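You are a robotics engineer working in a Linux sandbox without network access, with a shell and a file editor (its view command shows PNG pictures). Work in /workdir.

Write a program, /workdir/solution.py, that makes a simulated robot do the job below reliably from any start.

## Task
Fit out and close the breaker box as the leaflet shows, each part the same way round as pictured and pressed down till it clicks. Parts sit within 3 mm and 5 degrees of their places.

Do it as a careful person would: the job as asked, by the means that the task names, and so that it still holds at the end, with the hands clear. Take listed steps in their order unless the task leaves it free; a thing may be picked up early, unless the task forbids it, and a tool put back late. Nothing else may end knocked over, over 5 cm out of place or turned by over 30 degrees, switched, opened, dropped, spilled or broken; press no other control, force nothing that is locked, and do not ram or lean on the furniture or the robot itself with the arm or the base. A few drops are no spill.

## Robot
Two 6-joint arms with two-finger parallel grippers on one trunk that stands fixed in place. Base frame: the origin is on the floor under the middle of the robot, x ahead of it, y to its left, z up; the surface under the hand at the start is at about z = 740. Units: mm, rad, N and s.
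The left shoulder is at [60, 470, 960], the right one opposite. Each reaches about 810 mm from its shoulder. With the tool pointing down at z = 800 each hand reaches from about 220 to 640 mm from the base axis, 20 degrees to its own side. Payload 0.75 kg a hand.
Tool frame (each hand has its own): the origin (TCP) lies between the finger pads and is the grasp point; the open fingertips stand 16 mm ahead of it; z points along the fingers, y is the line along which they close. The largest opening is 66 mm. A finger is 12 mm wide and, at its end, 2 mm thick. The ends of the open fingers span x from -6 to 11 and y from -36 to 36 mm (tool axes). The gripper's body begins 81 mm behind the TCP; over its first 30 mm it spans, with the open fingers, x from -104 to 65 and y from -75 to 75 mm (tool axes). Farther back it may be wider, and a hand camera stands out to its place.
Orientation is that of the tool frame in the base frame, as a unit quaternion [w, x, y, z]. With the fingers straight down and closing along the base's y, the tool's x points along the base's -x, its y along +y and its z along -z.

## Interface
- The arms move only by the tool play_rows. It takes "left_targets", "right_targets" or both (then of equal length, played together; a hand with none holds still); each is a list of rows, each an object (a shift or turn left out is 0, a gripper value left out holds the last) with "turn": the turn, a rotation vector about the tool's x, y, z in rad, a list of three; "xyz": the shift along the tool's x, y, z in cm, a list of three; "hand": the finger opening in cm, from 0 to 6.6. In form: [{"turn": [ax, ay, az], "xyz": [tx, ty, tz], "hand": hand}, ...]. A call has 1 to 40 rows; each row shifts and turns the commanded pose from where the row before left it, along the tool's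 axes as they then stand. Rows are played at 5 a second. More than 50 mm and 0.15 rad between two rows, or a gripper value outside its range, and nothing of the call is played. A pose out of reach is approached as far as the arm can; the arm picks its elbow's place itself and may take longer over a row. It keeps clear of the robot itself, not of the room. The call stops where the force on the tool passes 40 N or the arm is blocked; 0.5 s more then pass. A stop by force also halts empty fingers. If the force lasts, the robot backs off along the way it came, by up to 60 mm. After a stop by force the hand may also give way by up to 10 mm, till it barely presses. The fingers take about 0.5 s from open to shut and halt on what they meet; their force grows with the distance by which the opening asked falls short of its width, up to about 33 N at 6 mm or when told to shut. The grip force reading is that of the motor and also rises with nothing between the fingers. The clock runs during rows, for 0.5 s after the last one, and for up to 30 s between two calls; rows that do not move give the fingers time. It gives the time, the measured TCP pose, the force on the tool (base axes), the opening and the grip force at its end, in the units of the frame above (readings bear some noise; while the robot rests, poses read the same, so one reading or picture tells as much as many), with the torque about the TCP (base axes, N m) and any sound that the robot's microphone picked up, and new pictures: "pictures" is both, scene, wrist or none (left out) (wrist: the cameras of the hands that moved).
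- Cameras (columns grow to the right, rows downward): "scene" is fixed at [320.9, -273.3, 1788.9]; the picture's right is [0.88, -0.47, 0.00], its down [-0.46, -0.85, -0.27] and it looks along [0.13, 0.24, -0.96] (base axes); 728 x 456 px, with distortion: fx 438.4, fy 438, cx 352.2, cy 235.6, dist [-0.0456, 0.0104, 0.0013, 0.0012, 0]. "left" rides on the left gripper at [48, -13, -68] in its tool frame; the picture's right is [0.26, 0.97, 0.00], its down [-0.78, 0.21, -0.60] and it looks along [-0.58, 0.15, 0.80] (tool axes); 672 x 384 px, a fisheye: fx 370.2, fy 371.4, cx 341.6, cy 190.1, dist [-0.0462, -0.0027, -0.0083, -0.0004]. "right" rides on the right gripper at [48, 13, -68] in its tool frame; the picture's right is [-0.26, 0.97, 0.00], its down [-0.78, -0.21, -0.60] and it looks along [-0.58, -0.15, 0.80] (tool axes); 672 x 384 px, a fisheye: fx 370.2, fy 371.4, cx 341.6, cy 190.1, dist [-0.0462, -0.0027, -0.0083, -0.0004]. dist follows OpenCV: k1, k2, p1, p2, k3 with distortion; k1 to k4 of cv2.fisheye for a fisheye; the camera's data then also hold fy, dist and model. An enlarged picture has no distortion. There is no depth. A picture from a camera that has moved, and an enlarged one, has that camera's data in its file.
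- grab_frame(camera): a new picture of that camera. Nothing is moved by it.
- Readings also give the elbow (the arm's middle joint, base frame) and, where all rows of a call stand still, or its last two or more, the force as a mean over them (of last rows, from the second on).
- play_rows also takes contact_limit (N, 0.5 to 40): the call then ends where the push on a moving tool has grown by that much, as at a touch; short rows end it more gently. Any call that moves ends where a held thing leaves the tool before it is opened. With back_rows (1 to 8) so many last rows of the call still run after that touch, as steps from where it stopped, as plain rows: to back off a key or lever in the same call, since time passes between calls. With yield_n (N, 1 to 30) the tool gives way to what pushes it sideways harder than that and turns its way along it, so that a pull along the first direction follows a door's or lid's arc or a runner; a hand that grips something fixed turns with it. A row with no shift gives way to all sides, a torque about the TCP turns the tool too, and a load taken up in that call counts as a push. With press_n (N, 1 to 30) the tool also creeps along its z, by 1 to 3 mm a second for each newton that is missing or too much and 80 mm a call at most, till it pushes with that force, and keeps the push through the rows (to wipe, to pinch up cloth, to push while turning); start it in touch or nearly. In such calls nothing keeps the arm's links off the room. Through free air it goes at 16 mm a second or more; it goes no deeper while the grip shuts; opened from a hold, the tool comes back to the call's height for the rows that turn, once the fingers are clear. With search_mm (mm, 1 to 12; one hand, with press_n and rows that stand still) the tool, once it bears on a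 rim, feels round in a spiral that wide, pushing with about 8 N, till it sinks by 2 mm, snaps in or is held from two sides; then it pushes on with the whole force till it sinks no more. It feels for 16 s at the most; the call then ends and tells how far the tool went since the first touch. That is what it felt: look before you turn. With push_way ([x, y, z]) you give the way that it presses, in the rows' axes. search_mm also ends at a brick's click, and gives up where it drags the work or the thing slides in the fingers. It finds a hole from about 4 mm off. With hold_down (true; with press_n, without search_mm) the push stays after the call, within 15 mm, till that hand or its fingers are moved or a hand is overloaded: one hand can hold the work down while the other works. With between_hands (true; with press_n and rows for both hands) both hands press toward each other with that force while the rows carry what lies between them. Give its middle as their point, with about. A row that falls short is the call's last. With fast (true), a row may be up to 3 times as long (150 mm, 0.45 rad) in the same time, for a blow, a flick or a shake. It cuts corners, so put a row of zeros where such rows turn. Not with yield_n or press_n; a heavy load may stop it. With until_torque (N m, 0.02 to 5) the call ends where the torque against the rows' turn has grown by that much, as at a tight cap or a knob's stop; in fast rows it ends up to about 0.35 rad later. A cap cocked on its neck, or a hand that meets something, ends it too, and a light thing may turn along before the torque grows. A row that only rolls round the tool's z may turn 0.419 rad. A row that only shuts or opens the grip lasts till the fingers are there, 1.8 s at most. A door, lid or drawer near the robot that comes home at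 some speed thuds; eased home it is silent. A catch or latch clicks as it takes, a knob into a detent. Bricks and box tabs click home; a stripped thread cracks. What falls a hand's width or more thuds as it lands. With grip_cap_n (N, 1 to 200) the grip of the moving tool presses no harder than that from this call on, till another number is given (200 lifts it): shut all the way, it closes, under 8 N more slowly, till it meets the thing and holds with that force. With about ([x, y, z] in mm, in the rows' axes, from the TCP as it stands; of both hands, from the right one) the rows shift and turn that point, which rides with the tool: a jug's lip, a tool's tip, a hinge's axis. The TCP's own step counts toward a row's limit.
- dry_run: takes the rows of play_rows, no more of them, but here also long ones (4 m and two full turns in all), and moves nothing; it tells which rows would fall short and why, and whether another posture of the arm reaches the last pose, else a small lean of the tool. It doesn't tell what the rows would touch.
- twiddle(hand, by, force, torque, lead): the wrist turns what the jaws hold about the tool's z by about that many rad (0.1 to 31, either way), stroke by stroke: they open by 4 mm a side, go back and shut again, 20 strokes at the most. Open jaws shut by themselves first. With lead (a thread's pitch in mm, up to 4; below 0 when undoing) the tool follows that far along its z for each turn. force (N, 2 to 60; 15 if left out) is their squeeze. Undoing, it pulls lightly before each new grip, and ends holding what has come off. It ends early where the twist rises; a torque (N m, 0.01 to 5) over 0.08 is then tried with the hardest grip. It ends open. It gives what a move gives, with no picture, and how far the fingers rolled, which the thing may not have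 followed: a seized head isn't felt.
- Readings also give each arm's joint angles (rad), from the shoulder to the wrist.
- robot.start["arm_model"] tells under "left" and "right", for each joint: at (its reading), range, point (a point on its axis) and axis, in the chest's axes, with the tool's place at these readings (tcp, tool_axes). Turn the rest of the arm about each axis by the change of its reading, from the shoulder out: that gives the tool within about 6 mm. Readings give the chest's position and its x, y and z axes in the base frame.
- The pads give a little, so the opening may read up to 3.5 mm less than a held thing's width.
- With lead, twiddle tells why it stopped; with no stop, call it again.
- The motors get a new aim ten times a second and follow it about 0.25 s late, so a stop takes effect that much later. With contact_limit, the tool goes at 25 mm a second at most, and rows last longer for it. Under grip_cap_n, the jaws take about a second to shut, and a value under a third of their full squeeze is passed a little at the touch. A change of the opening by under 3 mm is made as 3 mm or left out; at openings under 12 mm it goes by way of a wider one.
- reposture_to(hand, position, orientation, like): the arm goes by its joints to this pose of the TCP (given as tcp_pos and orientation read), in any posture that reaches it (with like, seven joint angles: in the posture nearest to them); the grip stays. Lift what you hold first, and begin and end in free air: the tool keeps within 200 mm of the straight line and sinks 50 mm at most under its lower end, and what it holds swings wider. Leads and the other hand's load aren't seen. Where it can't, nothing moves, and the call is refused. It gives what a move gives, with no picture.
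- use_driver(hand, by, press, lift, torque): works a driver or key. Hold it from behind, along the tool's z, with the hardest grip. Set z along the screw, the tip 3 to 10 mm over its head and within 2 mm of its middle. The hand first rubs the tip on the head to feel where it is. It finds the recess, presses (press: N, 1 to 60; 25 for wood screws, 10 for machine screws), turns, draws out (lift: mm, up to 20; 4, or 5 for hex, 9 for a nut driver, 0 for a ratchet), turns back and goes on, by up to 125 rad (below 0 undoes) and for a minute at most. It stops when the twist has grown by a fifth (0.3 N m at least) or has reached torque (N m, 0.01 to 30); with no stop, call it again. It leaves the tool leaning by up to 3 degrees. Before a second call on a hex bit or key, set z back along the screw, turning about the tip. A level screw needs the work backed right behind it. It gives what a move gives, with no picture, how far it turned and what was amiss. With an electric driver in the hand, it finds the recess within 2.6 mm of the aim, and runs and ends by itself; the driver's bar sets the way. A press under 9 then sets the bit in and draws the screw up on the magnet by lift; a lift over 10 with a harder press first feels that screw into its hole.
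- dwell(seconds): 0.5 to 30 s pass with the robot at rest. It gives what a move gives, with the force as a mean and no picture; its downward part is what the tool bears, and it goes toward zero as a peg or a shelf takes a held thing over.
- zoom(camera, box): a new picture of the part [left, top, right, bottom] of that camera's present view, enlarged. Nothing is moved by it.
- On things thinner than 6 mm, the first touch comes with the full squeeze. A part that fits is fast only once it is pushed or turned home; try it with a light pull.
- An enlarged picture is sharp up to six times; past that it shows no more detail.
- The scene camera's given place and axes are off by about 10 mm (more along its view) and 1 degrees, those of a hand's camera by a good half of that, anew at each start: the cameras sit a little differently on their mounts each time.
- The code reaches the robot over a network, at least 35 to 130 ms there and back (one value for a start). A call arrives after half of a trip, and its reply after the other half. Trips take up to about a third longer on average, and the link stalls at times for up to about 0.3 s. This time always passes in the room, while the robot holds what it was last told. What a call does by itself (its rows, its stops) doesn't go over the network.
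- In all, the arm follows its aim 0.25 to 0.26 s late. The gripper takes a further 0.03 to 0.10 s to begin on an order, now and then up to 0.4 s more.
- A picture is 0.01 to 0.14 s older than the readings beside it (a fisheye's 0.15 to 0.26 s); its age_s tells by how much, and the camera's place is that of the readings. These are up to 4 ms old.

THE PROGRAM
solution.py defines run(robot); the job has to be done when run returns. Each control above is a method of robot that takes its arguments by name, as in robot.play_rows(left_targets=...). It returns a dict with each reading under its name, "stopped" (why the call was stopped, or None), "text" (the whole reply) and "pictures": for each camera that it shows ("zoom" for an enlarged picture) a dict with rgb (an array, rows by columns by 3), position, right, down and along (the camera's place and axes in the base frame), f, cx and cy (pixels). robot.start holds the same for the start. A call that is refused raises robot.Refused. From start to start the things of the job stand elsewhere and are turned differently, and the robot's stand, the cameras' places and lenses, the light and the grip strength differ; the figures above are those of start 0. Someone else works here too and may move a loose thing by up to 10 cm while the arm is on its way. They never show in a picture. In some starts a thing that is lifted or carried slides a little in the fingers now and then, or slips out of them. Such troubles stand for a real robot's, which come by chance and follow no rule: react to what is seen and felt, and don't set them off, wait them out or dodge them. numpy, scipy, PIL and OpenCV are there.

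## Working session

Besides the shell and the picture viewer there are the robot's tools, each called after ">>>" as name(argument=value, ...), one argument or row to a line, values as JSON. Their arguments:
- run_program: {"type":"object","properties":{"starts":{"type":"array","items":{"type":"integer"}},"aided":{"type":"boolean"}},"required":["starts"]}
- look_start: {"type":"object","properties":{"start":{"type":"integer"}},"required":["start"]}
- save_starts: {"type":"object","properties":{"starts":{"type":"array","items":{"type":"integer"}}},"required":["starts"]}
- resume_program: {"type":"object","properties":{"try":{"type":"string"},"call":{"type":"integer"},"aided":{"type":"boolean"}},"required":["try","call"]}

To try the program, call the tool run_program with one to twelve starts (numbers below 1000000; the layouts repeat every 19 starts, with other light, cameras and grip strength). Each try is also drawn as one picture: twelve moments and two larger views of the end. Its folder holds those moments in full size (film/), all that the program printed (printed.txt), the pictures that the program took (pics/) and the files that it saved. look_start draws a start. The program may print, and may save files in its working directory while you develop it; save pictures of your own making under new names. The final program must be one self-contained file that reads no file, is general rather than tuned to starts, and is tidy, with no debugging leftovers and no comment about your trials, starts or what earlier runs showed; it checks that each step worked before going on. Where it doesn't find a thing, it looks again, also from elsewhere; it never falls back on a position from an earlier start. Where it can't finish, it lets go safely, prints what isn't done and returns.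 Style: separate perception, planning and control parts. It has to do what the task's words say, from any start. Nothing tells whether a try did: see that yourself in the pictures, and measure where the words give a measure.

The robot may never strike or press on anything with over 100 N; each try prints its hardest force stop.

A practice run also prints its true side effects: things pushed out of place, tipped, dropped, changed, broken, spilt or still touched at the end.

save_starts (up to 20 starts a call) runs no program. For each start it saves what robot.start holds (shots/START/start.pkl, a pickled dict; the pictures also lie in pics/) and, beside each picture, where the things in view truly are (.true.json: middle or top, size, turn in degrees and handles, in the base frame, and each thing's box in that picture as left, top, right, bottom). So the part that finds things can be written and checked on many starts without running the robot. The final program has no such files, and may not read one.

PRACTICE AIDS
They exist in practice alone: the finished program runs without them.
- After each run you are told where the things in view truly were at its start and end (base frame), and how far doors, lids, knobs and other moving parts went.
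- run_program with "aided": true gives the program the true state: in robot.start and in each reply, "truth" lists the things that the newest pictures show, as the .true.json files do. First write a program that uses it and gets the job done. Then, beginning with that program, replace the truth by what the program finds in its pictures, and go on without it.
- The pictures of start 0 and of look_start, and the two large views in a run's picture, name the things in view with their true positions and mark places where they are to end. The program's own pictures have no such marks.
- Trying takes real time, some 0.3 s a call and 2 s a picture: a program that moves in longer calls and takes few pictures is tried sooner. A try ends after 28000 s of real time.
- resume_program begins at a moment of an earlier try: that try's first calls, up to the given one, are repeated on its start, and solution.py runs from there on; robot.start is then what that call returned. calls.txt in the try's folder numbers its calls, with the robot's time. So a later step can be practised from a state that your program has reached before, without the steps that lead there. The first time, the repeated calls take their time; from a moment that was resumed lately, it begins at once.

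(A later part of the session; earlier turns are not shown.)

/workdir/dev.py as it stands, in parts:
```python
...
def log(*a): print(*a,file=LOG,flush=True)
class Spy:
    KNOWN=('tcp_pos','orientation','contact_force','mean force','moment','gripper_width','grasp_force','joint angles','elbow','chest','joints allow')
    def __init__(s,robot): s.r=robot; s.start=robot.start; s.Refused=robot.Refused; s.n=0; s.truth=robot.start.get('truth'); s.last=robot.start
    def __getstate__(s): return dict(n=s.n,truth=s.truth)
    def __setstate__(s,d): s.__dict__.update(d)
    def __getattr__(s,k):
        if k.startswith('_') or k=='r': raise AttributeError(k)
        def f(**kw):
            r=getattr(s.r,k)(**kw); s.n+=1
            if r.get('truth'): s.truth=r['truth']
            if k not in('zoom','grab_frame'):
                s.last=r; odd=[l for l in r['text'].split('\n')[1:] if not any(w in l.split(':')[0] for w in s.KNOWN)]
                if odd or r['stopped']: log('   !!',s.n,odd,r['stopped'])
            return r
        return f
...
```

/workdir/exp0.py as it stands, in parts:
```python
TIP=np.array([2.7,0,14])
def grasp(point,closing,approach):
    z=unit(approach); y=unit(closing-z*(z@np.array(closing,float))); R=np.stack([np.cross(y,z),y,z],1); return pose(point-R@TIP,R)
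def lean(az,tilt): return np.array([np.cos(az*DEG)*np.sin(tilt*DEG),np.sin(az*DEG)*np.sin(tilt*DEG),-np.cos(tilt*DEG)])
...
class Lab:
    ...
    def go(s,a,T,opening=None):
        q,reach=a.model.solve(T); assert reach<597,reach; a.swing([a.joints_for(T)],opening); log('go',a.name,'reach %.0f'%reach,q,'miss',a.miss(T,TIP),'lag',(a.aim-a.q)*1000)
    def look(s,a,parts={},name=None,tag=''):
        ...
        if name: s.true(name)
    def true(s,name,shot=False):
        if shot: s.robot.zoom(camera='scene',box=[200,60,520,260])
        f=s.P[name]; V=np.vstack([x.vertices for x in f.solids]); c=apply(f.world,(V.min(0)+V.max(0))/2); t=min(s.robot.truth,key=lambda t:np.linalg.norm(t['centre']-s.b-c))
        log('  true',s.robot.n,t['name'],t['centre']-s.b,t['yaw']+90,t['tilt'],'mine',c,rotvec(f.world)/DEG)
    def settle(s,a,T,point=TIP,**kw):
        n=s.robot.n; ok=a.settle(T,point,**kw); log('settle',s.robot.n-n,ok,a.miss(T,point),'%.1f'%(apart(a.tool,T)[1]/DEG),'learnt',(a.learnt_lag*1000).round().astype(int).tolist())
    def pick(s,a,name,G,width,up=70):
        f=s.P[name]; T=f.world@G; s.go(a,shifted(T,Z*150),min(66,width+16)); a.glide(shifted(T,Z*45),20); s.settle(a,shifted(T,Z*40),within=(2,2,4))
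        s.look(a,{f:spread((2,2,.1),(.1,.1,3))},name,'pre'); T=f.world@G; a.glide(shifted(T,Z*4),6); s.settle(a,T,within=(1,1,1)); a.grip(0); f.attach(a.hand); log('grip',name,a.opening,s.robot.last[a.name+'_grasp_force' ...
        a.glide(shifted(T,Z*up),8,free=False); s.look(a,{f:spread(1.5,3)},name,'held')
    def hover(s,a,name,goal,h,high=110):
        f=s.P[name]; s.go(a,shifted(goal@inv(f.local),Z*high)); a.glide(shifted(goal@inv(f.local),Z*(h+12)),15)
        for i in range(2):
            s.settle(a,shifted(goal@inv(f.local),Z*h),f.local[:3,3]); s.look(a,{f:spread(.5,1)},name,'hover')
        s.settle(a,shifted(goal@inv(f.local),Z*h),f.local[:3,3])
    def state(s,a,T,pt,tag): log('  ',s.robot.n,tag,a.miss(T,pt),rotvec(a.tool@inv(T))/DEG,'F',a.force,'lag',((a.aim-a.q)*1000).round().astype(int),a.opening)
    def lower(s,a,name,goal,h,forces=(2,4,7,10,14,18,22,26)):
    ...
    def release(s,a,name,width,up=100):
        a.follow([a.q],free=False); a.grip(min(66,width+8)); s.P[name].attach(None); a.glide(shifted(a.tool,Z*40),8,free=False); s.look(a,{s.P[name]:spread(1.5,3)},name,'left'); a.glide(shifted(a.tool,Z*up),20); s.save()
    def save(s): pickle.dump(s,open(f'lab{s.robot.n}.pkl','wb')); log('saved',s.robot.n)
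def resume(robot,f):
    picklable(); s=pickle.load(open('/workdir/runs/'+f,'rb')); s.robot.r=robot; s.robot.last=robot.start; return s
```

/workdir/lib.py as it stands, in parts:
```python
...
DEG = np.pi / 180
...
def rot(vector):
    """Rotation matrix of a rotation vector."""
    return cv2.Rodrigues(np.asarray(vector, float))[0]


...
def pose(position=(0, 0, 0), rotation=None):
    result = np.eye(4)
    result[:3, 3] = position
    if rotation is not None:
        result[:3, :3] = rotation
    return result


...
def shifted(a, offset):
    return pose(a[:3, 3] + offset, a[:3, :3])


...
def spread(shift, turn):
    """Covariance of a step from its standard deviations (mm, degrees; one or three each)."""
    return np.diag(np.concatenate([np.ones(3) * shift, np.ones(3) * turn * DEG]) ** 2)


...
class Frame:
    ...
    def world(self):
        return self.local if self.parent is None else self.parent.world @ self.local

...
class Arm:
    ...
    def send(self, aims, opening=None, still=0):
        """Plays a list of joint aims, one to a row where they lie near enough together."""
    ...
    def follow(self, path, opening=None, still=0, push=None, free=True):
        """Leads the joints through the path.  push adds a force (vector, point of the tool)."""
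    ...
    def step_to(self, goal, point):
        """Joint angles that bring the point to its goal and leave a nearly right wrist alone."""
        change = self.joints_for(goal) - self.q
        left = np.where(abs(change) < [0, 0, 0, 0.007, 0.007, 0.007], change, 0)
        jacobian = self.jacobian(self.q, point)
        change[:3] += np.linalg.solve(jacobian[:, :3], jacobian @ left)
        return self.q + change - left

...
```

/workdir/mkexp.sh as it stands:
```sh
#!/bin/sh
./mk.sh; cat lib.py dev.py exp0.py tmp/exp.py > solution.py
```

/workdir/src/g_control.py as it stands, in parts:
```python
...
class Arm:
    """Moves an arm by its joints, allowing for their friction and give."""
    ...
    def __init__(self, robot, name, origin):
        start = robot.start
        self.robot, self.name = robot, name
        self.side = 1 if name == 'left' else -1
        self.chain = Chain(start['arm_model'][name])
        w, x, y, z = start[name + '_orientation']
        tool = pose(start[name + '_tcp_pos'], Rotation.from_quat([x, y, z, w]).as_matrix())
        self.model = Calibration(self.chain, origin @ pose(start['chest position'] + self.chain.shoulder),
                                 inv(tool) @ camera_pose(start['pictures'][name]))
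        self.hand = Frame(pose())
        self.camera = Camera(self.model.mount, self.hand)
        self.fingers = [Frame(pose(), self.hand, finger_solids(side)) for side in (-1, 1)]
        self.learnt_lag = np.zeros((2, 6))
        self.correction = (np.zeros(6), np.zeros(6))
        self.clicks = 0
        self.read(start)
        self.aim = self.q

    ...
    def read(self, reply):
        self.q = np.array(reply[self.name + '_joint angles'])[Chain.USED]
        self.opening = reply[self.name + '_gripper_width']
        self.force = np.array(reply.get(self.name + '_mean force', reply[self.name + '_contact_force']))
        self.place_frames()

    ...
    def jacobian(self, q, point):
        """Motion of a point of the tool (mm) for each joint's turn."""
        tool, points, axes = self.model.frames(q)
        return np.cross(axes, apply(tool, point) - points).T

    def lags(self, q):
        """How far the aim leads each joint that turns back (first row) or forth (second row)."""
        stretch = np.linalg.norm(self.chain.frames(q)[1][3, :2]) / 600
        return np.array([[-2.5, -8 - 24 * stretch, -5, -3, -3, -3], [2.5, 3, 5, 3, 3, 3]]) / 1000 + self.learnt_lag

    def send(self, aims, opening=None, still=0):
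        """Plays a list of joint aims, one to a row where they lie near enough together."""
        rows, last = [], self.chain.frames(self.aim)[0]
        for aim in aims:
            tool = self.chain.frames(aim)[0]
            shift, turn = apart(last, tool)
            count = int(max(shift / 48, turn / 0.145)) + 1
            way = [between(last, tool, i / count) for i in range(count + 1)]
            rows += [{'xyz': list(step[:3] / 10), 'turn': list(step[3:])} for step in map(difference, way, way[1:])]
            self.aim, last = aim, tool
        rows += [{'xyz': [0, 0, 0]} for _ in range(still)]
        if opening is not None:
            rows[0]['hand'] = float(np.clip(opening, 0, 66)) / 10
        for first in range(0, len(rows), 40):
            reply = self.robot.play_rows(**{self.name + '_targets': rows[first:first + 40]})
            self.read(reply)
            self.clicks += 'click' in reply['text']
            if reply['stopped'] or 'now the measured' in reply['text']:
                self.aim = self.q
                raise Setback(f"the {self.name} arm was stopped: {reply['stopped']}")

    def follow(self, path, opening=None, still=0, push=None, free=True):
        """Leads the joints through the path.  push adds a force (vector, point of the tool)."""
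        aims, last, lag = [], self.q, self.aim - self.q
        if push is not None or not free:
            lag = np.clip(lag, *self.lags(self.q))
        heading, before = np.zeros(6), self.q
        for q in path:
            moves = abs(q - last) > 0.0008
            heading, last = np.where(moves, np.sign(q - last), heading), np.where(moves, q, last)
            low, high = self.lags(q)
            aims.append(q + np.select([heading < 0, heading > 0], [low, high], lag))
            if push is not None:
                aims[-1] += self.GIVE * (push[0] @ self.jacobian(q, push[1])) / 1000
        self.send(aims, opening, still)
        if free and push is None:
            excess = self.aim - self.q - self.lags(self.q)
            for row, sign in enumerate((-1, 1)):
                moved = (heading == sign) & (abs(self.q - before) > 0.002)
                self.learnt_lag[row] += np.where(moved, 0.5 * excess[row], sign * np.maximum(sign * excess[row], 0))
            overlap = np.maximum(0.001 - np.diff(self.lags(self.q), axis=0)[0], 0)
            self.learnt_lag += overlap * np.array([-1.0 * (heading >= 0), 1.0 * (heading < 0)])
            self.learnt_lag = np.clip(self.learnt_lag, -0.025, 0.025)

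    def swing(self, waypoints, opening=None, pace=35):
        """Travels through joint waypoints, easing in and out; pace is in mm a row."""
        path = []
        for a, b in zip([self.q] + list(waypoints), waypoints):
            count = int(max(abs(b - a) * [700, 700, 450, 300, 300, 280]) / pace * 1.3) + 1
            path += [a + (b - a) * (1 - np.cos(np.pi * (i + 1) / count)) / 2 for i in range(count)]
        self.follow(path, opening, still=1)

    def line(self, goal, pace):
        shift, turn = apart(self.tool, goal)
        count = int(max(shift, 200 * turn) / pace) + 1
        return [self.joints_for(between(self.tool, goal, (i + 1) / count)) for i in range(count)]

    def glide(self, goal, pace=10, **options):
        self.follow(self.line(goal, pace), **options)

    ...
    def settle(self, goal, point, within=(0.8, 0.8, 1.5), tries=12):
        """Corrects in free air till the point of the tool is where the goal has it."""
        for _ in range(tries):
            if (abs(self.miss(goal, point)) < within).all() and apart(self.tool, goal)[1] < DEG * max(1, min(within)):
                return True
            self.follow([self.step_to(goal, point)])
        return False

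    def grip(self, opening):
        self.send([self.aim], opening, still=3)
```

```bash
cd /workdir
sed -i "s/self.clicks += 'click' in reply\['text'\]/self.clicks += any(word in str(reply.get('heard')) for word in ('snap', 'click'))/; s/\[\[-2.5, -8 - 24 \* stretch, -5, -3, -3, -3\], \[2.5, 3, 5, 3, 3, 3\]\]/[[-3, -12 - 24 * stretch, -15, -3, -4, -3], [3, -2, -1, 3, 3, 3]]/" src/g_control.py
python - <<'E'
s=open('dev.py').read()
s=s.replace("r=getattr(s.r,k)(**kw); s.n+=1","t=time.time(); r=getattr(s.r,k)(**kw); s.n+=1; TIMES[k]=TIMES.get(k,0)+np.array([1,time.time()-t])").replace("class Spy","TIMES={}\nclass Spy")
open('dev.py','w').write(s)
s=open('exp0.py').read()
s=s.replace("log('saved',s.robot.n)","log('saved',s.robot.n,s.robot.last['t'],TIMES,time.process_time())").replace(",'learnt',(a.learnt_lag*1000).round().astype(int).tolist())",")")
s=s.replace("def true(s,name,shot=False):","def true(s,name,shot=False):").replace("f=s.P[name]; V=","f=s.P.get(name,s.base); V=")
open('exp0.py','w').write(s)
E
cat > tmp/exp.py <<'E'
def run(robot):
    s=resume(robot,'011_start6/lab81.pkl'); L,R=s.arms.values(); L.learnt_lag*=0; R.learnt_lag*=0
    a=R; T=s.base.world@grasp([-76.5,-5,14],-X,lean(90,40)); s.go(a,shifted(T,Z*60),20); s.settle(a,shifted(T,Z*30),within=(2,2,3)); a.glide(T,6); s.settle(a,T,within=(1,1,1)); a.grip(0); log('wall',a.opening)
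    for d in ([0,0,8],[-10,0,9],[-30,0,9],[-50,0,9],[-50,0,5]):
        a.glide(shifted(T,d),4,free=False); s.state(a,T,TIP,d)
    a.grip(20); a.glide(shifted(T,[-50,0,70]),10); s.base.local=pose([5,0,3],rot(Y*2.2*DEG)); s.look(a,{s.base:spread((3,1,1),1)},'base');  s.look(a,{s.base:spread(1,.5)},'base'); s.P['e1'].local=s.base.world@pose([-76.5,-60,6]); s.save()
    s.pick(R,'earth',grasp([0,0,17],Y,lean(0,55)),52); g=s.base.world@pose([58,-48,3]); s.hover(R,'earth',g,14,70); s.lower(R,'earth',g,14); s.release(R,'earth',52,50)
    R.swing([R.park])
    s.pick(L,'red',grasp([0,0,48],X,lean(-90,0)),45,90); g=s.base.world@pose([0,80.5,5]); s.hover(L,'red',g,38); s.lower(L,'red',g,14); s.release(L,'red',45)
    s.pick(L,'o',grasp([0,0,48],X,lean(-90,0)),45,90); g=s.base.world@pose([0,12,5]); s.hover(L,'o',g,14); s.lower(L,'o',g,14); s.release(L,'o',45)
E
./mkexp.sh
```

```text
(no output)
```

>>> resume_program(
  try="011_start6",
  call=81,
  aided=true,
)

```text
start 6: the program ran to its end; ended at 363 s after 164 calls; force stops 0; side effects: none; picture: runs/012_start6/film.png
truly, at the start (base frame, mm): neutral bar middle [380.0, -135.0, 763.0], turned -90.0 degrees; earth bar middle [380.0, -230.0, 763.0], turned -90.0 degrees; cable entry middle [318.0, -115.0, 757.0], turned -90.0 degrees; cable entry middle [318.0, -180.0, 757.0], turned -90.0 degrees; red-lever main switch middle [515.0, 415.0, 783.0], turned -90.0 degrees; blue-lever safety switch middle [578.0, 324.0, 766.0], turned -8.0 degrees; orange-lever breaker middle [375.0, 350.0, 783.0], turned -90.0 degrees; black-lever breaker middle [375.0, 450.0, 783.0], turned -90.0 degrees; black-lever breaker middle [375.0, 300.0, 783.0], turned -90.0 degrees; green-lever breaker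 middle [375.0, 400.0, 783.0], turned -90.0 degrees; green-lever breaker middle [375.0, 250.0, 783.0], turned -90.0 degrees; comb busbar middle [328.0, 70.0, 763.0], turned -90.0 degrees; front cover middle [510.0, -210.0, 778.0], turned -90.0 degrees; blanking plate middle [318.0, -255.0, 754.0], turned -90.0 degrees; blanking plate middle [306.0, -337.0, 754.0], turned -123.0 degrees; breaker box board middle [440.0, 70.0, 748.0], turned -90.0 degrees
truly, at the end (base frame, mm): neutral bar middle [379.0, -136.0, 763.0], turned -90.0 degrees; earth bar middle [503.0, 20.0, 767.0], turned -90.0 degrees; cable entry middle [368.0, 8.0, 769.0], turned -91.0 degrees; cable entry middle [317.0, -181.0, 757.0], turned -90.0 degrees; red-lever main switch middle [446.0, 149.0, 792.0], turned -90.0 degrees; blue-lever safety switch middle [578.0, 323.0, 766.0], turned -12.0 degrees; orange-lever breaker middle [446.0, 81.0, 792.0], turned -90.0 degrees; black-lever breaker middle [375.0, 449.0, 783.0], turned -90.0 degrees; black-lever breaker middle [375.0, 299.0, 783.0], turned -90.0 degrees; green-lever breaker middle [375.0, 399.0, 783.0], turned -90.0 degrees; green-lever breaker middle [375.0, 249.0, 783.0], turned -90.0 degrees; comb busbar middle [328.0, 69.0, 763.0], turned -90.0 degrees; front cover middle [509.0, -211.0, 778.0], turned -90.0 degrees; blanking plate middle [317.0, -256.0, 754.0], turned -90.0 degrees; blanking plate middle [305.0, -338.0, 754.0], turned -123.0 degrees; breaker box base middle [445.0, 68.0, 770.0], turned -90.0 degrees
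truly, parts that move: brown carton left bottom flap turns from 90 (shut) to 0 (open) degrees: 0 at the start, 0 to 0 on the way, 0 at the end
```

```bash
cd /workdir; cat runs/012*/log.txt
```

```text
go right reach 548 [ 0.8  0.9  1.1  0.6  0.8 -1.1] miss [-2.3 -1.5 -4. ] lag [ -4.3  -1.9 -12.6   1.   -0.4  -0.2]
settle 3 True [ 0.3 -0.5 -1.7] 0.3
settle 0 True [-0.1  0.   0.8] 0.3
wall 2.6
   88 [0, 0, 8] [-1.5 -0.4  0.7] [-0.3  0.3 -0. ] F [ 11.8  16.7 -14.8] lag [  1 -52  -4  -5   9   4] 2.6
   89 [-10, 0, 9] [-12.7  -1.3   2.6] [-0.5  0.7  0.1] F [ 14.1  16.1 -12.9] lag [  1 -48  -7   3  -2  -4] 2.8
   90 [-30, 0, 9] [-33.   -1.8   3.1] [-0.5  0.6  0.1] F [ 13.2  16.5 -10.6] lag [  2 -45 -11   2  -2   0] 2.8
   91 [-50, 0, 9] [-51.8  -1.8   3.7] [-0.5  0.7  0.1] F [ 12.1  14.7 -11.6] lag [  3 -46  -5   7  -6  -6] 2.8
   92 [-50, 0, 5] [-51.3  -1.5   3.6] [-0.3  0.6 -0.1] F [ 8.1  8.7 -7. ] lag [  3 -38  -8   9  -6 -11] 2.6
look 96  sd 1.4 ag 0.44 [ 1.5 -0.2 -0.4] fit [-0.4 -0.5  0.4 -0.2  0.   0.1] 0.49
  true 96 breaker box base [ 4. -2. 22.] 0.0 2 mine [ 5.3 -0.5 22.4] [-0.2  2.2  0.1]
look 98  sd 1.3 ag 0.46 [ 0.   0.2 -0.1] fit [-0.2 -0.4  0.1 -0.  -0.   0. ] 0.50
  true 98 breaker box base [ 4. -2. 22.] 0.0 2 mine [ 5.2 -0.8 22.5] [-0.2  2.2  0.2]
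saved 98 180.2 {'play_rows': array([15. , 26.7]), 'zoom': array([2. , 1.7])} 1.556405045
go right reach 301 [ 1.   0.1  2.3 -1.5  0.8  2.2] miss [1.5 2.1 5.1] lag [  4.  -19.    2.8 -14.3   6.6  14.4]
settle 1 True [-1.1  0.5  0.1] 0.3
look 103 pre sd 2.1 ag 0.48 [-0.2  0.9 -0.3] fit [-1.6 -0.4  0.  -0.   0.   0.2] 0.46
  true 103 earth bar [ -61. -301.   15.] 0.0 0 mine [ -61.6 -300.4   15. ] [-0.   0.   0.2]
settle 1 True [ 0.9 -0.5 -0.1] 0.7
grip earth 50.8 33.3 [ 0.4 -0.6 -0.7]
look 109 held sd 1.8 ag 0.41 [0.6 0.1 0.1] fit [-0.6 -0.8  0.1 -0.1  2.1 -0.1] 0.53
  true 109 earth bar [ -62. -301.   86.] 0.0 1 mine [ -61.9 -300.7   86. ] [-0.6  1.9  0.2]
go right reach 569 [ 1.1  1.   0.9 -1.1  1.   1.6] miss [-2.9 -0.4 -5.6] lag [  1.6  -6.6 -20.1  -2.4   1.1  -7.2]
settle 2 True [0.1 0.7 0.8] 0.2
look 115 hover sd 1.6 ag 0.37 [ 0.2 -0.3 -0.4] fit [-0.1  0.1 -0.   0.   0.  -0.1] 0.40
  true 115 earth bar [ 61. -47.  34.] 0.0 0 mine [ 62.5 -46.9  34.6] [-0.1  2.1 -0. ]
settle 5 True [-0.2  0.1 -0. ] 0.2
look 122 hover sd 1.4 ag 0.37 [0.3 0.3 1. ] fit [ 0.   0.  -0.   0.   0.1 -0. ] 0.41
  true 122 earth bar [ 62. -48.  34.] 0.0 0 mine [ 63.3 -48.3  34.2] [-0.   2.4  0.3]
settle 0 True [-0.   0.4  0.8] 0.3
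   123 z12 [-0.6 -0.6 10.9] [-0.2  0.4  0.1] F [ -7.4 -14.5   4.7] lag [  1  -3 -25  -6   3  -1] 50.8
   124 z10 [ 0.3 -0.7  9.3] [-0.4  0.3 -0.1] F [ -8.7 -17.1   5.2] lag [  4  -6 -16 -16  -2  13] 50.8
   125 z8 [ 0.4 -1.1  5.7] [-0.1  0.1 -0.3] F [-5.2 -9.1  4.9] lag [  5  -5 -16  -9   0   0] 50.8
   126 z6 [ 0.7 -0.6  6.2] [-0.1  0.1 -0.2] F [-5.4 -9.3  4.2] lag [  4  -2 -24  -6   0   0] 50.8
   127 z4 [ 0.6 -0.9  3.2] [-0.3  0.1 -0.1] F [ -8.4 -14.6   5.7] lag [  4  -3 -26  -4   1   7] 50.8
   128 z2 [ 0.6 -0.9  1.7] [-0.3  0.  -0.1] F [ -9.5 -14.2   7.1] lag [  4  -1 -28   0   3   5] 50.8
   129 z0 [ 1.3 -0.3  1.7] [-0.  -0.1 -0.3] F [ -6.8 -12.1   6.6] lag [  4  -1 -22   1   1   3] 50.8
   130 z-2 [1.3 0.1 1.7] [ 0.2 -0.1 -0.3] F [-2.6 -1.4  6. ] lag [ 3  0 -5  1 -8  3] 50.8
   131 F2 [1.1 0.3 1.9] [ 0.3 -0.1 -0.3] F [ 4.4  5.8 -2.4] lag [  4 -31  -6   6   0  -4] 50.8
   132 F4 [ 0.9 -0.5  1. ] [ 0.3 -0.1 -0.4] F [ 9.6 15.7 -2.6] lag [  4 -24  -4  15  -2 -11] 50.8
   133 F7 [ 0.7 -0.6  1.2] [-0.1 -0.1 -0. ] F [3.2 5.3 8.8] lag [ 4 16 -4 19 -2 -6] 50.8
   !! 134 ['heard: snap'] None
   134 F10 [ 1.5 -1.1 -0.2] [ 0.1  0.1 -0.2] F [ -5.1 -11.2  15.1] lag [ 6 16 -7 23 -5 -6] 50.8
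look 136 down sd 1.4 ag 0.43 [-1.  -0.2 -0.9] fit [-0.1 -0.2  0.2 -0.2  0.9 -0.4] 0.42
  true 136 earth bar [ 62. -49.  19.] 0.0 2 mine [ 64.5 -49.6  19.3] [-0.4  3.1 -0.4]
look 141 left sd 1.3 ag 0.37 [ 0.9 -0.2  0.8] fit [-0.   1.3  2.3  0.8 -0.7 -1. ] 0.45
  true 141 earth bar [ 62. -49.  19.] 0.0 2 mine [ 63.7 -48.9  19. ] [ 0.2  2.5 -1. ]
saved 142 233.9 {'play_rows': array([53. , 87.5]), 'zoom': array([8. , 7.4])} 2.694365737
go left reach 501 [ 0.1  0.4  1.4  0.1  1.4 -1.4] miss [ 0.4 -1.1 -2.1] lag [  0.7  -5.3 -16.9   3.2   0.9  -3.2]
settle 1 True [ 1.2  1.2 -0.1] 0.1
look 149 pre sd 2.4 ag 0.52 [0.2 1.3 0.1] fit [ 0.2 -0.3  0.  -0.   0.   0.1] 0.42
  true 149 red-lever main switch [ 75. 344.  35.] 0.0 0 mine [ 75.2 344.7  35.5] [-0.   0.   0.1]
settle 1 True [0.1 0.5 0.5] 0.3
grip red 44.4 32.7 [-0.2  0.5 -0.4]
look 155 held sd 1.6 ag 0.52 [0.4 0.5 0.2] fit [-0.5 -0.2 -0.5  0.6  0.4 -0.2] 0.31
  true 155 red-lever main switch [ 74. 344. 122.] 0.0 0 mine [ 74.4 343.9 121.8] [ 1.1  0.5 -0.3]
go left reach 533 [ 0.7  0.6  1.2  0.1  1.4 -0.9] miss [-2.3 -0.9 -3.5] lag [  1.8  -7.9 -21.6   1.9   5.3   5.2]
settle 3 True [-0.6 -0.3 -1.2] 0.5
look 162 hover sd 1.4 ag 0.55 [ 1.2 -0.   0.1] fit [ 0.3 -0.2 -0.2 -0.4 -0.1  0.2] 0.42
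  true 162 red-lever main switch [ 5. 79. 81.] 0.0 2 mine [ 6.2 79.3 80.2] [-0.6  1.9  0. ]
settle 1 True [-0.  -0.3 -0.1] 0.4
look 165 hover sd 1.3 ag 0.55 [ 0.   0.3 -0.3] fit [ 0.1 -0.1 -0.  -0.1 -0.1  0. ] 0.40
  true 165 red-lever main switch [ 4. 80. 82.] 0.0 2 mine [ 5.2 80.1 81.9] [-0.4  2.3 -0.1]
settle 0 True [-0.6  0.2  0.2] 0.3
   166 z12 [-1.6  1.2  9.9] [-0.2  0.1 -0.2] F [ 2.  -2.6  3.3] lag [  4  -3 -15   1   5   5] 44.4
   167 z10 [-1.4 -0.2  9.5] [-0.2  0.  -0.3] F [-11.    9.3  -1.7] lag [  2  -7 -24   1   5   4] 44.4
   168 z8 [0.6 0.7 8.1] [-0.1  0.1 -0.1] F [-12.    7.7  -1.6] lag [ -2  -8 -19   1   2   4] 44.4
   169 z6 [-0.5  0.3  5.1] [ 0.1  0.3 -0. ] F [-10.9   9.1   0.1] lag [  5  -8 -22   1   2   0] 44.4
   170 z4 [-0.2  0.1  3.8] [-0.1  0.2 -0.1] F [11.7 -9.9 -5. ] lag [  5 -38   1   1  -7   2] 44.4
   171 z2 [-0.6 -0.8  1.2] [-0.1  0.1 -0.1] F [-9.   8.2  2.3] lag [  3  -6 -27   1   1   0] 44.4
   172 z0 [ 1.1 -0.9  1.7] [-0.2 -0.  -0.1] F [-13.8   8.7   2. ] lag [ -4  -5 -19   1   1   2] 44.4
   173 z-2 [ 1.  -0.9  1.2] [-0.3 -0.1  0. ] F [ 1.2 -0.6 11.6] lag [-4 -2  3  1 -9  0] 44.4
   174 F2 [ 1.  -0.9  1.2] [-0.3 -0.1  0. ] F [ 6.4 -5.4 11.4] lag [-4 -4  5  1 -6  0] 44.4
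   175 F4 [ 1.7 -0.1  1.2] [-0.3 -0.1  0.1] F [ 4.6 -3.8 12.3] lag [-2 -1  7  0 -6  0] 44.4
   176 F7 [1.5 0.1 0.6] [-0.3 -0.1  0.1] F [ 3.5 -2.3 13.9] lag [ 7  4  8 -1 -5  0] 44.4
   177 F10 [1.4 0.2 0.3] [-0.3 -0.1  0. ] F [ 4.1 -2.6 16.5] lag [ 7  9 12 -2 -5  2] 44.4
   178 F14 [ 1.8 -0.1  0.3] [-0.3 -0.2  0. ] F [ 4.8 -3.3 18.7] lag [ 7 15 16 -3 -4  2] 44.4
   !! 179 ['heard: snap'] None
   179 F18 [ 1.4  0.2 -0.5] [-0.4 -0.3 -0.1] F [ 6.9 -4.4 20.4] lag [ 7 22 15 -3  1  4] 44.4
look 181 down sd 1.2 ag 0.53 [-0.8 -0.5  0.8] fit [ 0.1  0.7 -0.2  1.1 -0.1 -0.2] 0.34
  true 181 red-lever main switch [ 5. 79. 44.] 0.0 2 mine [ 6.4 79.7 43.6] [ 0.4  1.9 -0.2]
look 186 left sd 1.2 ag 0.57 [ 0.5  0.6 -0.2] fit [ 1.2 -0.9  1.1  0.5  1.3  0. ] 0.32
  true 186 red-lever main switch [ 5. 79. 44.] 0.0 2 mine [ 5.7 79.4 42.3] [ 1.1  3.4 -0.3]
saved 187 298.6 {'play_rows': array([ 92. , 153.9]), 'zoom': array([14. , 13.7])} 4.511950853
go left reach 393 [ 0.3 -0.   1.9  0.1  1.2 -1.2] miss [ 1.3 -0.2  3.2] lag [ -0.7 -26.5   3.9  -4.1  -6.4   3.5]
settle 1 True [-0.4 -0.4  0.4] 0.4
look 192 pre sd 1.3 ag 0.46 [-0.4  0.   0.1] fit [ 0.3 -0.  -0.  -0.   0.  -0. ] 0.48
  true 192 orange-lever breaker [-65. 279.  35.] 0.0 0 mine [-64.7 280.   35.5] [-0.  0. -0.]
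settle 1 True [ 0.2  0.9 -0.2] 0.1
grip o 44.2 32.7 [ 0.   1.  -0.6]
look 198 held sd 1.2 ag 0.50 [ 0.3 -0.3  0.4] fit [-0.3 -0.1 -0.2  0.2  0.6 -0. ] 0.32
  true 198 orange-lever breaker [-65. 279. 127.] 0.0 0 mine [-64.3 279.7 126.6] [0.3 0.6 0.2]
go left reach 576 [ 0.8  0.8  0.8  0.1  1.6 -0.8] miss [-1.7 -0.1 -3. ] lag [  1.4  -2.9 -25.6   3.8   8.4   2.7]
settle 3 True [ 0.2  0.1 -0.7] 0.2
look 205 hover sd 1.2 ag 0.52 [0.5 0.3 0.4] fit [ 0.2 -0.1 -0.1 -0.1 -0.2 -0. ] 0.35
  true 205 orange-lever breaker [ 6. 11. 58.] 0.0 2 mine [ 6.8 11.5 57.3] [-0.5  2.1  0.3]
settle 7 True [-0.1 -0.5 -1. ] 0.1
look 214 hover sd 1.2 ag 0.52 [0.  0.  0.7] fit [ 0.2 -0.  -0.1 -0.2 -0.1  0. ] 0.37
  true 214 orange-lever breaker [ 6. 10. 58.] 0.0 2 mine [ 6.4 10.3 57.8] [-0.4  2.1  0.2]
settle 7 True [-0.6  0.7 -1. ] 0.1
   222 z12 [ 0.7  1.1 14.2] [-0.2  0.2  0.1] F [-10.3   8.9   1.1] lag [  1  -1 -31  -2  11   4] 44.2
   223 z10 [0.8 0.2 8.6] [-0.2  0.1 -0.1] F [ 2.4 -2.2  3. ] lag [  5  -8 -11   2   3   4] 44.2
   224 z8 [-1.  -0.4  7.5] [-0.1  0.2 -0.1] F [ 4.8 -3.5  3.4] lag [  3  -7 -14   2   5   1] 44.2
   225 z6 [-0.5 -0.9  6.2] [-0.   0.3  0.1] F [-12.1  11.3   0.7] lag [ -5  -7 -25   2   1  -1] 44.2
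   226 z4 [ 2.  -0.2  4.9] [-0.5 -0.1  0.4] F [ 15.3 -14.2  -3.7] lag [  0 -39 -12   0   5  -1] 44.2
   227 z2 [0.6 0.4 3.5] [-0.3 -0.   0.1] F [ 4.9 -3.1  3.5] lag [  5   0 -15   2   8   1] 44.2
   228 z0 [ 0.4 -1.7  1.4] [-0.3  0.2 -0.1] F [-13.6  12.7  -0.4] lag [  4  -8 -19   0   1   3] 44.2
   229 z-2 [ 0.7 -1.2  0.3] [-0.2  0.1  0. ] F [ 4.5 -5.8  5.5] lag [-5 -9 -1  2 -8  1] 44.2
   230 F2 [ 1.1 -1.6  0.3] [-0.3 -0.   0.1] F [-0.  -0.6  7.2] lag [-4 -6 -4  1  1 -1] 44.2
   231 F4 [-0.1  0.3  0.5] [-0.1  0.1 -0.1] F [ 14.  -13.5  -2.6] lag [ -4 -31  -9   3   0   3] 44.2
   232 F7 [ 0.2 -0.1  0.4] [-0.1 -0.   0.1] F [-9.1  8.8  7. ] lag [ -3   9 -25   2   1  -1] 44.2
   233 F10 [ 0.6 -0.4  0.5] [-0.1  0.   0.1] F [-8.5  7.1 11.3] lag [-3 10 -9  1 -4 -1] 44.2
   234 F14 [0.1 0.  0.3] [0.1 0.2 0.1] F [-6.8  6.1 15.9] lag [-3 17 10 -1 -8 -1] 44.2
   235 F18 [ 0.4 -0.3  0.5] [-0.1  0.1 -0.1] F [ 6.5 -6.3  7.5] lag [ -3 -12  15  -2  -8   3] 44.2
   236 F22 [ 0.7 -0.6  1. ] [-0.2 -0.1 -0. ] F [ 3.8 -3.4 21.9] lag [-3 35 12 -3 -1  1] 44.2
   237 F26 [ 0.8  0.  -0.1] [-0.1 -0.1 -0. ] F [10.7 -9.9 29.1] lag [-3 38 17 -1  1  1] 44.2
look 239 down sd 1.2 ag 0.52 [-0.6 -0.1  0.1] fit [-0.1  0.2  0.   0.3 -0.   0. ] 0.33
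  true 239 orange-lever breaker [ 5. 11. 44.] 0.0 2 mine [ 6.1 11.2 43.8] [0.  2.2 0.1]
look 244 left sd 1.2 ag 0.57 [ 0.3  0.5 -0.7] fit [ 0.6  0.1 -0.1  0.2 -0.2 -0.2] 0.43
  true 244 orange-lever breaker [ 6. 11. 44.] 0.0 2 mine [ 6.1 11.1 43.5] [ 0.2  2.1 -0.1]
saved 245 363.2 {'play_rows': array([144. , 228.2]), 'zoom': array([20. , 19.6])} 6.504923405
```

```bash
cd /workdir
cat > tmp/exp.py <<'E'
def run(robot):
    s=resume(robot,'012_start6/lab245.pkl'); L,R=s.arms.values(); W=s.base.world
    a=L; T=W@grasp([0,-8,24],Y,lean(0,30)); s.go(a,shifted(T,Z*90),0); s.settle(a,shifted(T,[0,-18,70]),within=(2,2,3)); a.glide(shifted(T,-Y*18),8)
    T=W@grasp([0,-2,24],X,lean(90,0)); T=W@grasp([0,0,58],Y,lean(0,30)); a.glide(shifted(T,-Y*12),8)
    for y in(-2,2,5,8): a.glide(shifted(T,Y*y),2,free=False); s.state(a,T,TIP,y); s.true('o',True)
    a.glide(shifted(T,[0,-8,30]),8); T=W@grasp([3,18,66.5],Y,lean(0,20)); a.glide(shifted(T,Z*15),8); s.settle(a,shifted(T,Z*4),within=(1,1,2)); c=a.clicks
    for F in (5,15,25,30):
        a.follow([a.step_to(T,TIP)],push=(-Z*F,TIP),still=2); s.state(a,T,TIP,F)
    a.glide(shifted(T,Z*80),15,free=False); log(a.clicks-c,[k for k in s.robot.last]); s.look(a,{},'o'); a.swing([a.park]); s.save()
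    a=R
    for G,w in ((grasp([-61.5,0,49],-X,lean(90,35)),9),(grasp([-50.5,0,41],-X,lean(90,35)),52)):
        f=s.P['cover']; g=f.world; s.pick(R,'cover',G,w,50); a.send([a.aim],still=15); log(a.force,a.opening); s.true('cover',True); s.look(a,{f:spread(2,4)},'cover')
        if w==9: a.glide(g@G,5,free=False); s.release(a,'cover',w)
    g=W@pose([0,0,24]); s.go(a,shifted(a.tool,Z*70)); s.hover(a,'cover',g,25,90); s.lower(a,'cover',g,25); s.release(a,'cover',56,60)
    T=W@grasp([-78-2.5,0,13],Y,lean(0,60)); s.go(a,shifted(T,[-25,0,110]),0); a.glide(shifted(T,[-15,0,20])); a.glide(shifted(T,[-6,0,0]),5)
    for x in(10,30,45,52): a.glide(shifted(T,[x,0,-x*0.05]),3,free=False); s.state(a,T,TIP,x); s.true('base',True)
    a.glide(shifted(T,[20,0,60])); s.go(a,shifted(T,[-25,0,150])); a.swing([a.park])
E
./mkexp.sh
```

```text
(no output)
```

>>> resume_program(
  try="012_start6",
  call=245,
  aided=true,
)

```text
start 6: the program crashed; ended at 395 s after 29 calls; force stops 1, the hardest at 45 N; side effects: none; picture: runs/013_start6/film.png
truly, at the start (base frame, mm): neutral bar middle [380.0, -135.0, 763.0], turned -90.0 degrees; earth bar middle [380.0, -230.0, 763.0], turned -90.0 degrees; cable entry middle [318.0, -115.0, 757.0], turned -90.0 degrees; cable entry middle [318.0, -180.0, 757.0], turned -90.0 degrees; red-lever main switch middle [515.0, 415.0, 783.0], turned -90.0 degrees; blue-lever safety switch middle [578.0, 324.0, 766.0], turned -8.0 degrees; orange-lever breaker middle [375.0, 350.0, 783.0], turned -90.0 degrees; black-lever breaker middle [375.0, 450.0, 783.0], turned -90.0 degrees; black-lever breaker middle [375.0, 300.0, 783.0], turned -90.0 degrees; green-lever breaker middle [375.0, 400.0, 783.0], turned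 -90.0 degrees; green-lever breaker middle [375.0, 250.0, 783.0], turned -90.0 degrees; comb busbar middle [328.0, 70.0, 763.0], turned -90.0 degrees; front cover middle [510.0, -210.0, 778.0], turned -90.0 degrees; blanking plate middle [318.0, -255.0, 754.0], turned -90.0 degrees; blanking plate middle [306.0, -337.0, 754.0], turned -123.0 degrees; breaker box board middle [440.0, 70.0, 748.0], turned -90.0 degrees
truly, at the end (base frame, mm): neutral bar middle [379.0, -136.0, 763.0], turned -90.0 degrees; earth bar middle [503.0, 20.0, 767.0], turned -90.0 degrees; cable entry middle [369.0, 8.0, 769.0], turned -91.0 degrees; cable entry middle [317.0, -181.0, 757.0], turned -90.0 degrees; red-lever main switch middle [446.0, 149.0, 792.0], turned -90.0 degrees; blue-lever safety switch middle [578.0, 323.0, 766.0], turned -13.0 degrees; orange-lever breaker middle [446.0, 80.0, 793.0], turned -92.0 degrees; black-lever breaker middle [375.0, 449.0, 783.0], turned -90.0 degrees; black-lever breaker middle [375.0, 299.0, 783.0], turned -90.0 degrees; green-lever breaker middle [375.0, 399.0, 783.0], turned -90.0 degrees; green-lever breaker middle [375.0, 249.0, 783.0], turned -90.0 degrees; comb busbar middle [328.0, 69.0, 763.0], turned -90.0 degrees; front cover middle [509.0, -211.0, 778.0], turned -90.0 degrees; blanking plate middle [317.0, -256.0, 754.0], turned -90.0 degrees; blanking plate middle [305.0, -338.0, 754.0], turned -123.0 degrees; breaker box base middle [445.0, 68.0, 770.0], turned -90.0 degrees
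truly, parts that move: brown carton left bottom flap turns from 90 (shut) to 0 (open) degrees: 0 at the start, 0 to 0 on the way, 0 at the end
Traceback (most recent call last):
  File "solution.py", line 924, in run
    a.follow([a.step_to(T,TIP)],push=(-Z*F,TIP),still=2); s.state(a,T,TIP,F)
    ~~~~~~~~^^^^^^^^^^^^^^^^^^^^^^^^^^^^^^^^^^^^^^^^^^^^
  File "solution.py", line 774, in follow
    self.send(aims, opening, still)
    ~~~~~~~~~^^^^^^^^^^^^^^^^^^^^^^
  File "solution.py", line 759, in send
    raise Setback(f"the {self.name} arm was stopped: {reply['stopped']}")
<run_path>.Setback: the left arm was stopped: stopped in row 3 (left hand): the force on the tool passed its limit at 45 N (the readings are from after the stop); the commanded pose is now the measured one
```

```bash
cd /workdir; cat runs/013*/log.txt; tail -3 runs/012*/calls.txt | cut -c1-200
```

```text
go left reach 507 [ 0.9  0.6  1.4 -0.4  0.9  1.2] miss [-0.3 -2.7  4.9] lag [  2.9 -36.2   1.6  -8.2 -10.1   6.7]
settle 2 True [ 1.4 -1.9  1.1] 0.5
   251 -2 [ 0.4 -3.   2.1] [-0.2 -0.1 -0.3] F [  9.  -12.9  -3.5] lag [ -4 -34  -4  -4   0   5] 0.0
  true 252 orange-lever breaker [ 6. 12. 45.] 0.0 3 mine [ 6.1 11.1 43.5] [ 0.2  2.1 -0.1]
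   253 2 [1.1 1.9 4. ] [-0.3 -0.1  0.1] F [  7.5 -12.3  -3.6] lag [ -2 -30  -3  -8  -4   4] 0.0
  true 254 orange-lever breaker [ 6. 14. 45.] -1.0 6 mine [ 6.1 11.1 43.5] [ 0.2  2.1 -0.1]
   255 5 [-0.3  5.  -0.4] [-0.1 -0.1 -0. ] F [  7.4 -10.   -4. ] lag [ -5 -30  -8   0   2  -3] 0.0
  true 256 orange-lever breaker [ 6. 17. 45.] -3.0 11 mine [ 6.1 11.1 43.5] [ 0.2  2.1 -0.1]
   257 8 [0.2 8.  1.7] [ 0.  -0.1 -0. ] F [  8.4 -12.8  -5. ] lag [ -4 -34  -4   0  -5  -3] 0.0
  true 258 orange-lever breaker [ 6. 18. 45.] -3.0 12 mine [ 6.1 11.1 43.5] [ 0.2  2.1 -0.1]
settle 12 False [1.5 0.2 2.7] 0.5
   273 5 [ 1.6 -3.6  7.5] [-0.4 -0.2 -0.3] F [-6.8 11.2 23.8] lag [22 38 -1 16 -3  8] 0.0
   !! 274 ['stops so far: 1, the hardest at 45 N', 'stopped in row 3 (left hand): the force on the tool passed its limit at 45 N (the readings are from after the stop); the commanded pose is now the measured one'] stopped in row 3 (left hand): the force on the tool passed its limit at 45 N (the readings are from after the stop); the commanded pose is now the measured one
243 361.0 s play_rows
244 361.1 s zoom
245 363.2 s play_rows
```

```bash
cd /workdir
python - <<'E'
L=open('tmp/exp.py').read().split('\n'); i=L.index('    a=R')
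open('tmp/exp.py','w').write('\n'.join(L[:2]+['    L.swing([L.park])']+L[i:]))
E
./mkexp.sh
```

```text
(no output)
```

>>> resume_program(
  try="012_start6",
  call=245,
  aided=true,
)

```text
start 6: the program crashed; ended at 411 s after 29 calls; force stops 1, the hardest at 40 N; side effects: dist cover is still touched; picture: runs/014_start6/film.png
truly, at the start (base frame, mm): neutral bar middle [380.0, -135.0, 763.0], turned -90.0 degrees; earth bar middle [380.0, -230.0, 763.0], turned -90.0 degrees; cable entry middle [318.0, -115.0, 757.0], turned -90.0 degrees; cable entry middle [318.0, -180.0, 757.0], turned -90.0 degrees; red-lever main switch middle [515.0, 415.0, 783.0], turned -90.0 degrees; blue-lever safety switch middle [578.0, 324.0, 766.0], turned -8.0 degrees; orange-lever breaker middle [375.0, 350.0, 783.0], turned -90.0 degrees; black-lever breaker middle [375.0, 450.0, 783.0], turned -90.0 degrees; black-lever breaker middle [375.0, 300.0, 783.0], turned -90.0 degrees; green-lever breaker middle [375.0, 400.0, 783.0], turned -90.0 degrees; green-lever breaker middle [375.0, 250.0, 783.0], turned -90.0 degrees; comb busbar middle [328.0, 70.0, 763.0], turned -90.0 degrees; front cover middle [510.0, -210.0, 778.0], turned -90.0 degrees; blanking plate middle [318.0, -255.0, 754.0], turned -90.0 degrees; blanking plate middle [306.0, -337.0, 754.0], turned -123.0 degrees; breaker box board middle [440.0, 70.0, 748.0], turned -90.0 degrees
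truly, at the end (base frame, mm): neutral bar middle [379.0, -136.0, 763.0], turned -90.0 degrees; earth bar middle [503.0, 20.0, 767.0], turned -90.0 degrees; cable entry middle [368.0, 8.0, 769.0], turned -91.0 degrees; cable entry middle [317.0, -181.0, 757.0], turned -90.0 degrees; red-lever main switch middle [446.0, 149.0, 792.0], turned -90.0 degrees; blue-lever safety switch middle [578.0, 323.0, 766.0], turned -16.0 degrees; orange-lever breaker middle [446.0, 81.0, 792.0], turned -90.0 degrees; black-lever breaker middle [375.0, 449.0, 783.0], turned -90.0 degrees; black-lever breaker middle [375.0, 299.0, 783.0], turned -90.0 degrees; green-lever breaker middle [375.0, 399.0, 783.0], turned -90.0 degrees; green-lever breaker middle [374.0, 249.0, 783.0], turned -90.0 degrees; comb busbar middle [328.0, 69.0, 763.0], turned -90.0 degrees; front cover middle [500.0, -208.0, 778.0], turned -89.0 degrees; blanking plate middle [317.0, -256.0, 754.0], turned -90.0 degrees; blanking plate middle [305.0, -338.0, 754.0], turned -123.0 degrees; breaker box base middle [445.0, 68.0, 770.0], turned -90.0 degrees
truly, parts that move: brown carton left bottom flap turns from 90 (shut) to 0 (open) degrees: 0 at the start, 0 to 0 on the way, 0 at the end; brown carton front bottom flap turns from 90 (shut) to 0 (open) degrees: 0 at the start, 0 to 0 on the way, 0 at the end
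Traceback (most recent call last):
  File "solution.py", line 923, in run
    if w==9: a.glide(g@G,5,free=False); s.release(a,'cover',w)
             ~~~~~~~^^^^^^^^^^^^^^^^^^
  File "solution.py", line 798, in glide
    self.follow(self.line(goal, pace), **options)
    ~~~~~~~~~~~^^^^^^^^^^^^^^^^^^^^^^^^^^^^^^^^^^
  File "solution.py", line 774, in follow
    self.send(aims, opening, still)
    ~~~~~~~~~^^^^^^^^^^^^^^^^^^^^^^
  File "solution.py", line 759, in send
    raise Setback(f"the {self.name} arm was stopped: {reply['stopped']}")
<run_path>.Setback: the right arm was stopped: stopped in row 9 (right hand): the force on the tool passed its limit at 40 N (the readings are from after the stop); the commanded pose is now the measured one
```

```bash
cd /workdir; cat runs/014*/log.txt
```

```text
go right reach 456 [ 0.4  0.3  1.6  0.6  1.1 -1.5] miss [1.7 0.7 2.5] lag [  1.8   1.3 -28.    6.4   4.3  -0.7]
settle 1 True [ 0.  -0.1  0.2] 0.1
look 252 pre sd 1.4 ag 0.36 [-0.1  0.  -0. ] fit [ 0.7 -0.7  0.   0.  -0.  -0.1] 0.33
  true 252 front cover [  69. -281.   30.] 0.0 0 mine [  70.7 -280.7   30. ] [ 0.  -0.  -0.1]
settle 12 False [ 0.8 -0.4  2.3] 0.4
grip cover 7.6 33.2 [-2.9 -0.2  2.2]
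look 269 held sd 1.3 ag 0.28 [0.5 0.  0.1] fit [-0.5 -0.2  1.2  0.8  0.   0.3] 0.34
  true 269 front cover [  73. -286.   71.] 0.0 1 mine [  72.1 -286.6   72.1] [-0.4  0.6  0.5]
[  0.1   0.6 -10.1] 7.6
  true 271 front cover [  73. -286.   71.] 1.0 1 mine [  72.1 -286.6   72.1] [-0.4  0.6  0.5]
look 273  sd 1.3 ag 0.31 [0.5 0.  0.2] fit [-0.1  0.  -0.1  0.   0.1  0.1] 0.34
  true 273 front cover [  72. -286.   71.] 1.0 1 mine [  72.5 -286.6   72.2] [-0.3  0.7  0.5]
   !! 274 ['stops so far: 1, the hardest at 40 N', 'stopped in row 9 (right hand): the force on the tool passed its limit at 40 N (the readings are from after the stop); the commanded pose is now the measured one'] stopped in row 9 (right hand): the force on the tool passed its limit at 40 N (the readings are from after the stop); the commanded pose is now the measured one
```

```bash
cd /workdir
python - <<'E'
s=open('src/g_control.py').read()
s=s.replace("self.learnt_lag = np.zeros((2, 6))","self.learnt_lag, self.trim = np.zeros((2, 2, 6))")
s=s.replace("""        return np.array([[-3, -12 - 24 * stretch, -15, -3, -4, -3], [3, -2, -1, 3, 3, 3]]) / 1000 + self.learnt_lag""","""        usual = np.array([[-3, -12 - 24 * stretch, -19, -4, -5, -4], [3, -4, -1, 4, 4, 4]]) / 1000
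        return usual + self.learnt_lag + self.trim""")
i=s.index("    def follow("); j=s.index("    def line(")
s=s[:i]+'''    def follow(self, path, opening=None, still=0, push=None):
        """Leads the joints through the path and tells which way each went last.

        push adds a force: (vector, point of the tool).
        """
        aims, last, heading = [], self.q, np.zeros(6)
        lag = np.clip(self.aim - self.q, *self.lags(self.q))
        for q in path:
            moves = abs(q - last) > 0.0008
            heading, last = np.where(moves, np.sign(q - last), heading), np.where(moves, q, last)
            aims.append(q + np.select([heading < 0, heading > 0], list(self.lags(q)), lag))
            if push is not None:
                aims[-1] += self.GIVE * (push[0] @ self.jacobian(q, push[1])) / 1000
        self.send(aims, opening, still)
        return np.array([heading < 0, heading > 0])

    def swing(self, waypoints, opening=None, pace=35):
        """Travels through joint waypoints in free air, easing in and out; pace is in mm a row."""
        path, before = [], self.q
        for a, b in zip([self.q] + list(waypoints), waypoints):
            count = int(max(abs(b - a) * [700, 700, 450, 300, 300, 280]) / pace * 1.3) + 1
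            path += [a + (b - a) * (1 - np.cos(np.pi * (i + 1) / count)) / 2 for i in range(count)]
        self.trim *= 0
        went = self.follow(path, opening, still=1) & (abs(self.q - before) > 0.02)
        self.learnt_lag += 0.15 * went * np.clip(self.aim - self.q - self.lags(self.q), -0.008, 0.008)

'''+s[j:]
s=s.replace("""            self.follow([self.step_to(goal, point)])
""","""            before = self.q
            went = self.follow([self.step_to(goal, point)])
            excess, sign = self.aim - self.q - self.lags(self.q), np.array([[-1], [1]])
            change = np.where(abs(self.q - before) > 0.002, 0.6 * excess, sign * np.maximum(sign * excess, 0))
            self.trim = np.clip(self.trim + went * change, -0.009, 0.009)
""")
s=s.replace("        self.follow(self.line(goal, pace), **options)","        self.trim *= 0.5\n        self.follow(self.line(goal, pace), **options)")
open('src/g_control.py','w').write(s)
for f in('exp0.py','tmp/exp.py'):
    s=open(f).read().replace(",free=False","")
    s=s.replace("W=s.base.world","W=s.base.world; L.trim,R.trim,L.learnt_lag,R.learnt_lag=np.zeros((4,2,6))").replace("(grasp([-61.5,0,49],-X,lean(90,35)),9),(grasp([-50.5,0,41],-X,lean(90,35)),52)","(grasp([-61.5,-10,52],-X,lean(90,35)),9),").replace("if w==9:","if 0:").replace("'cover',56,60","'cover',9,60")
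    open(f,'w').write(s)
E
./mkexp.sh
```

```text
(no output)
```

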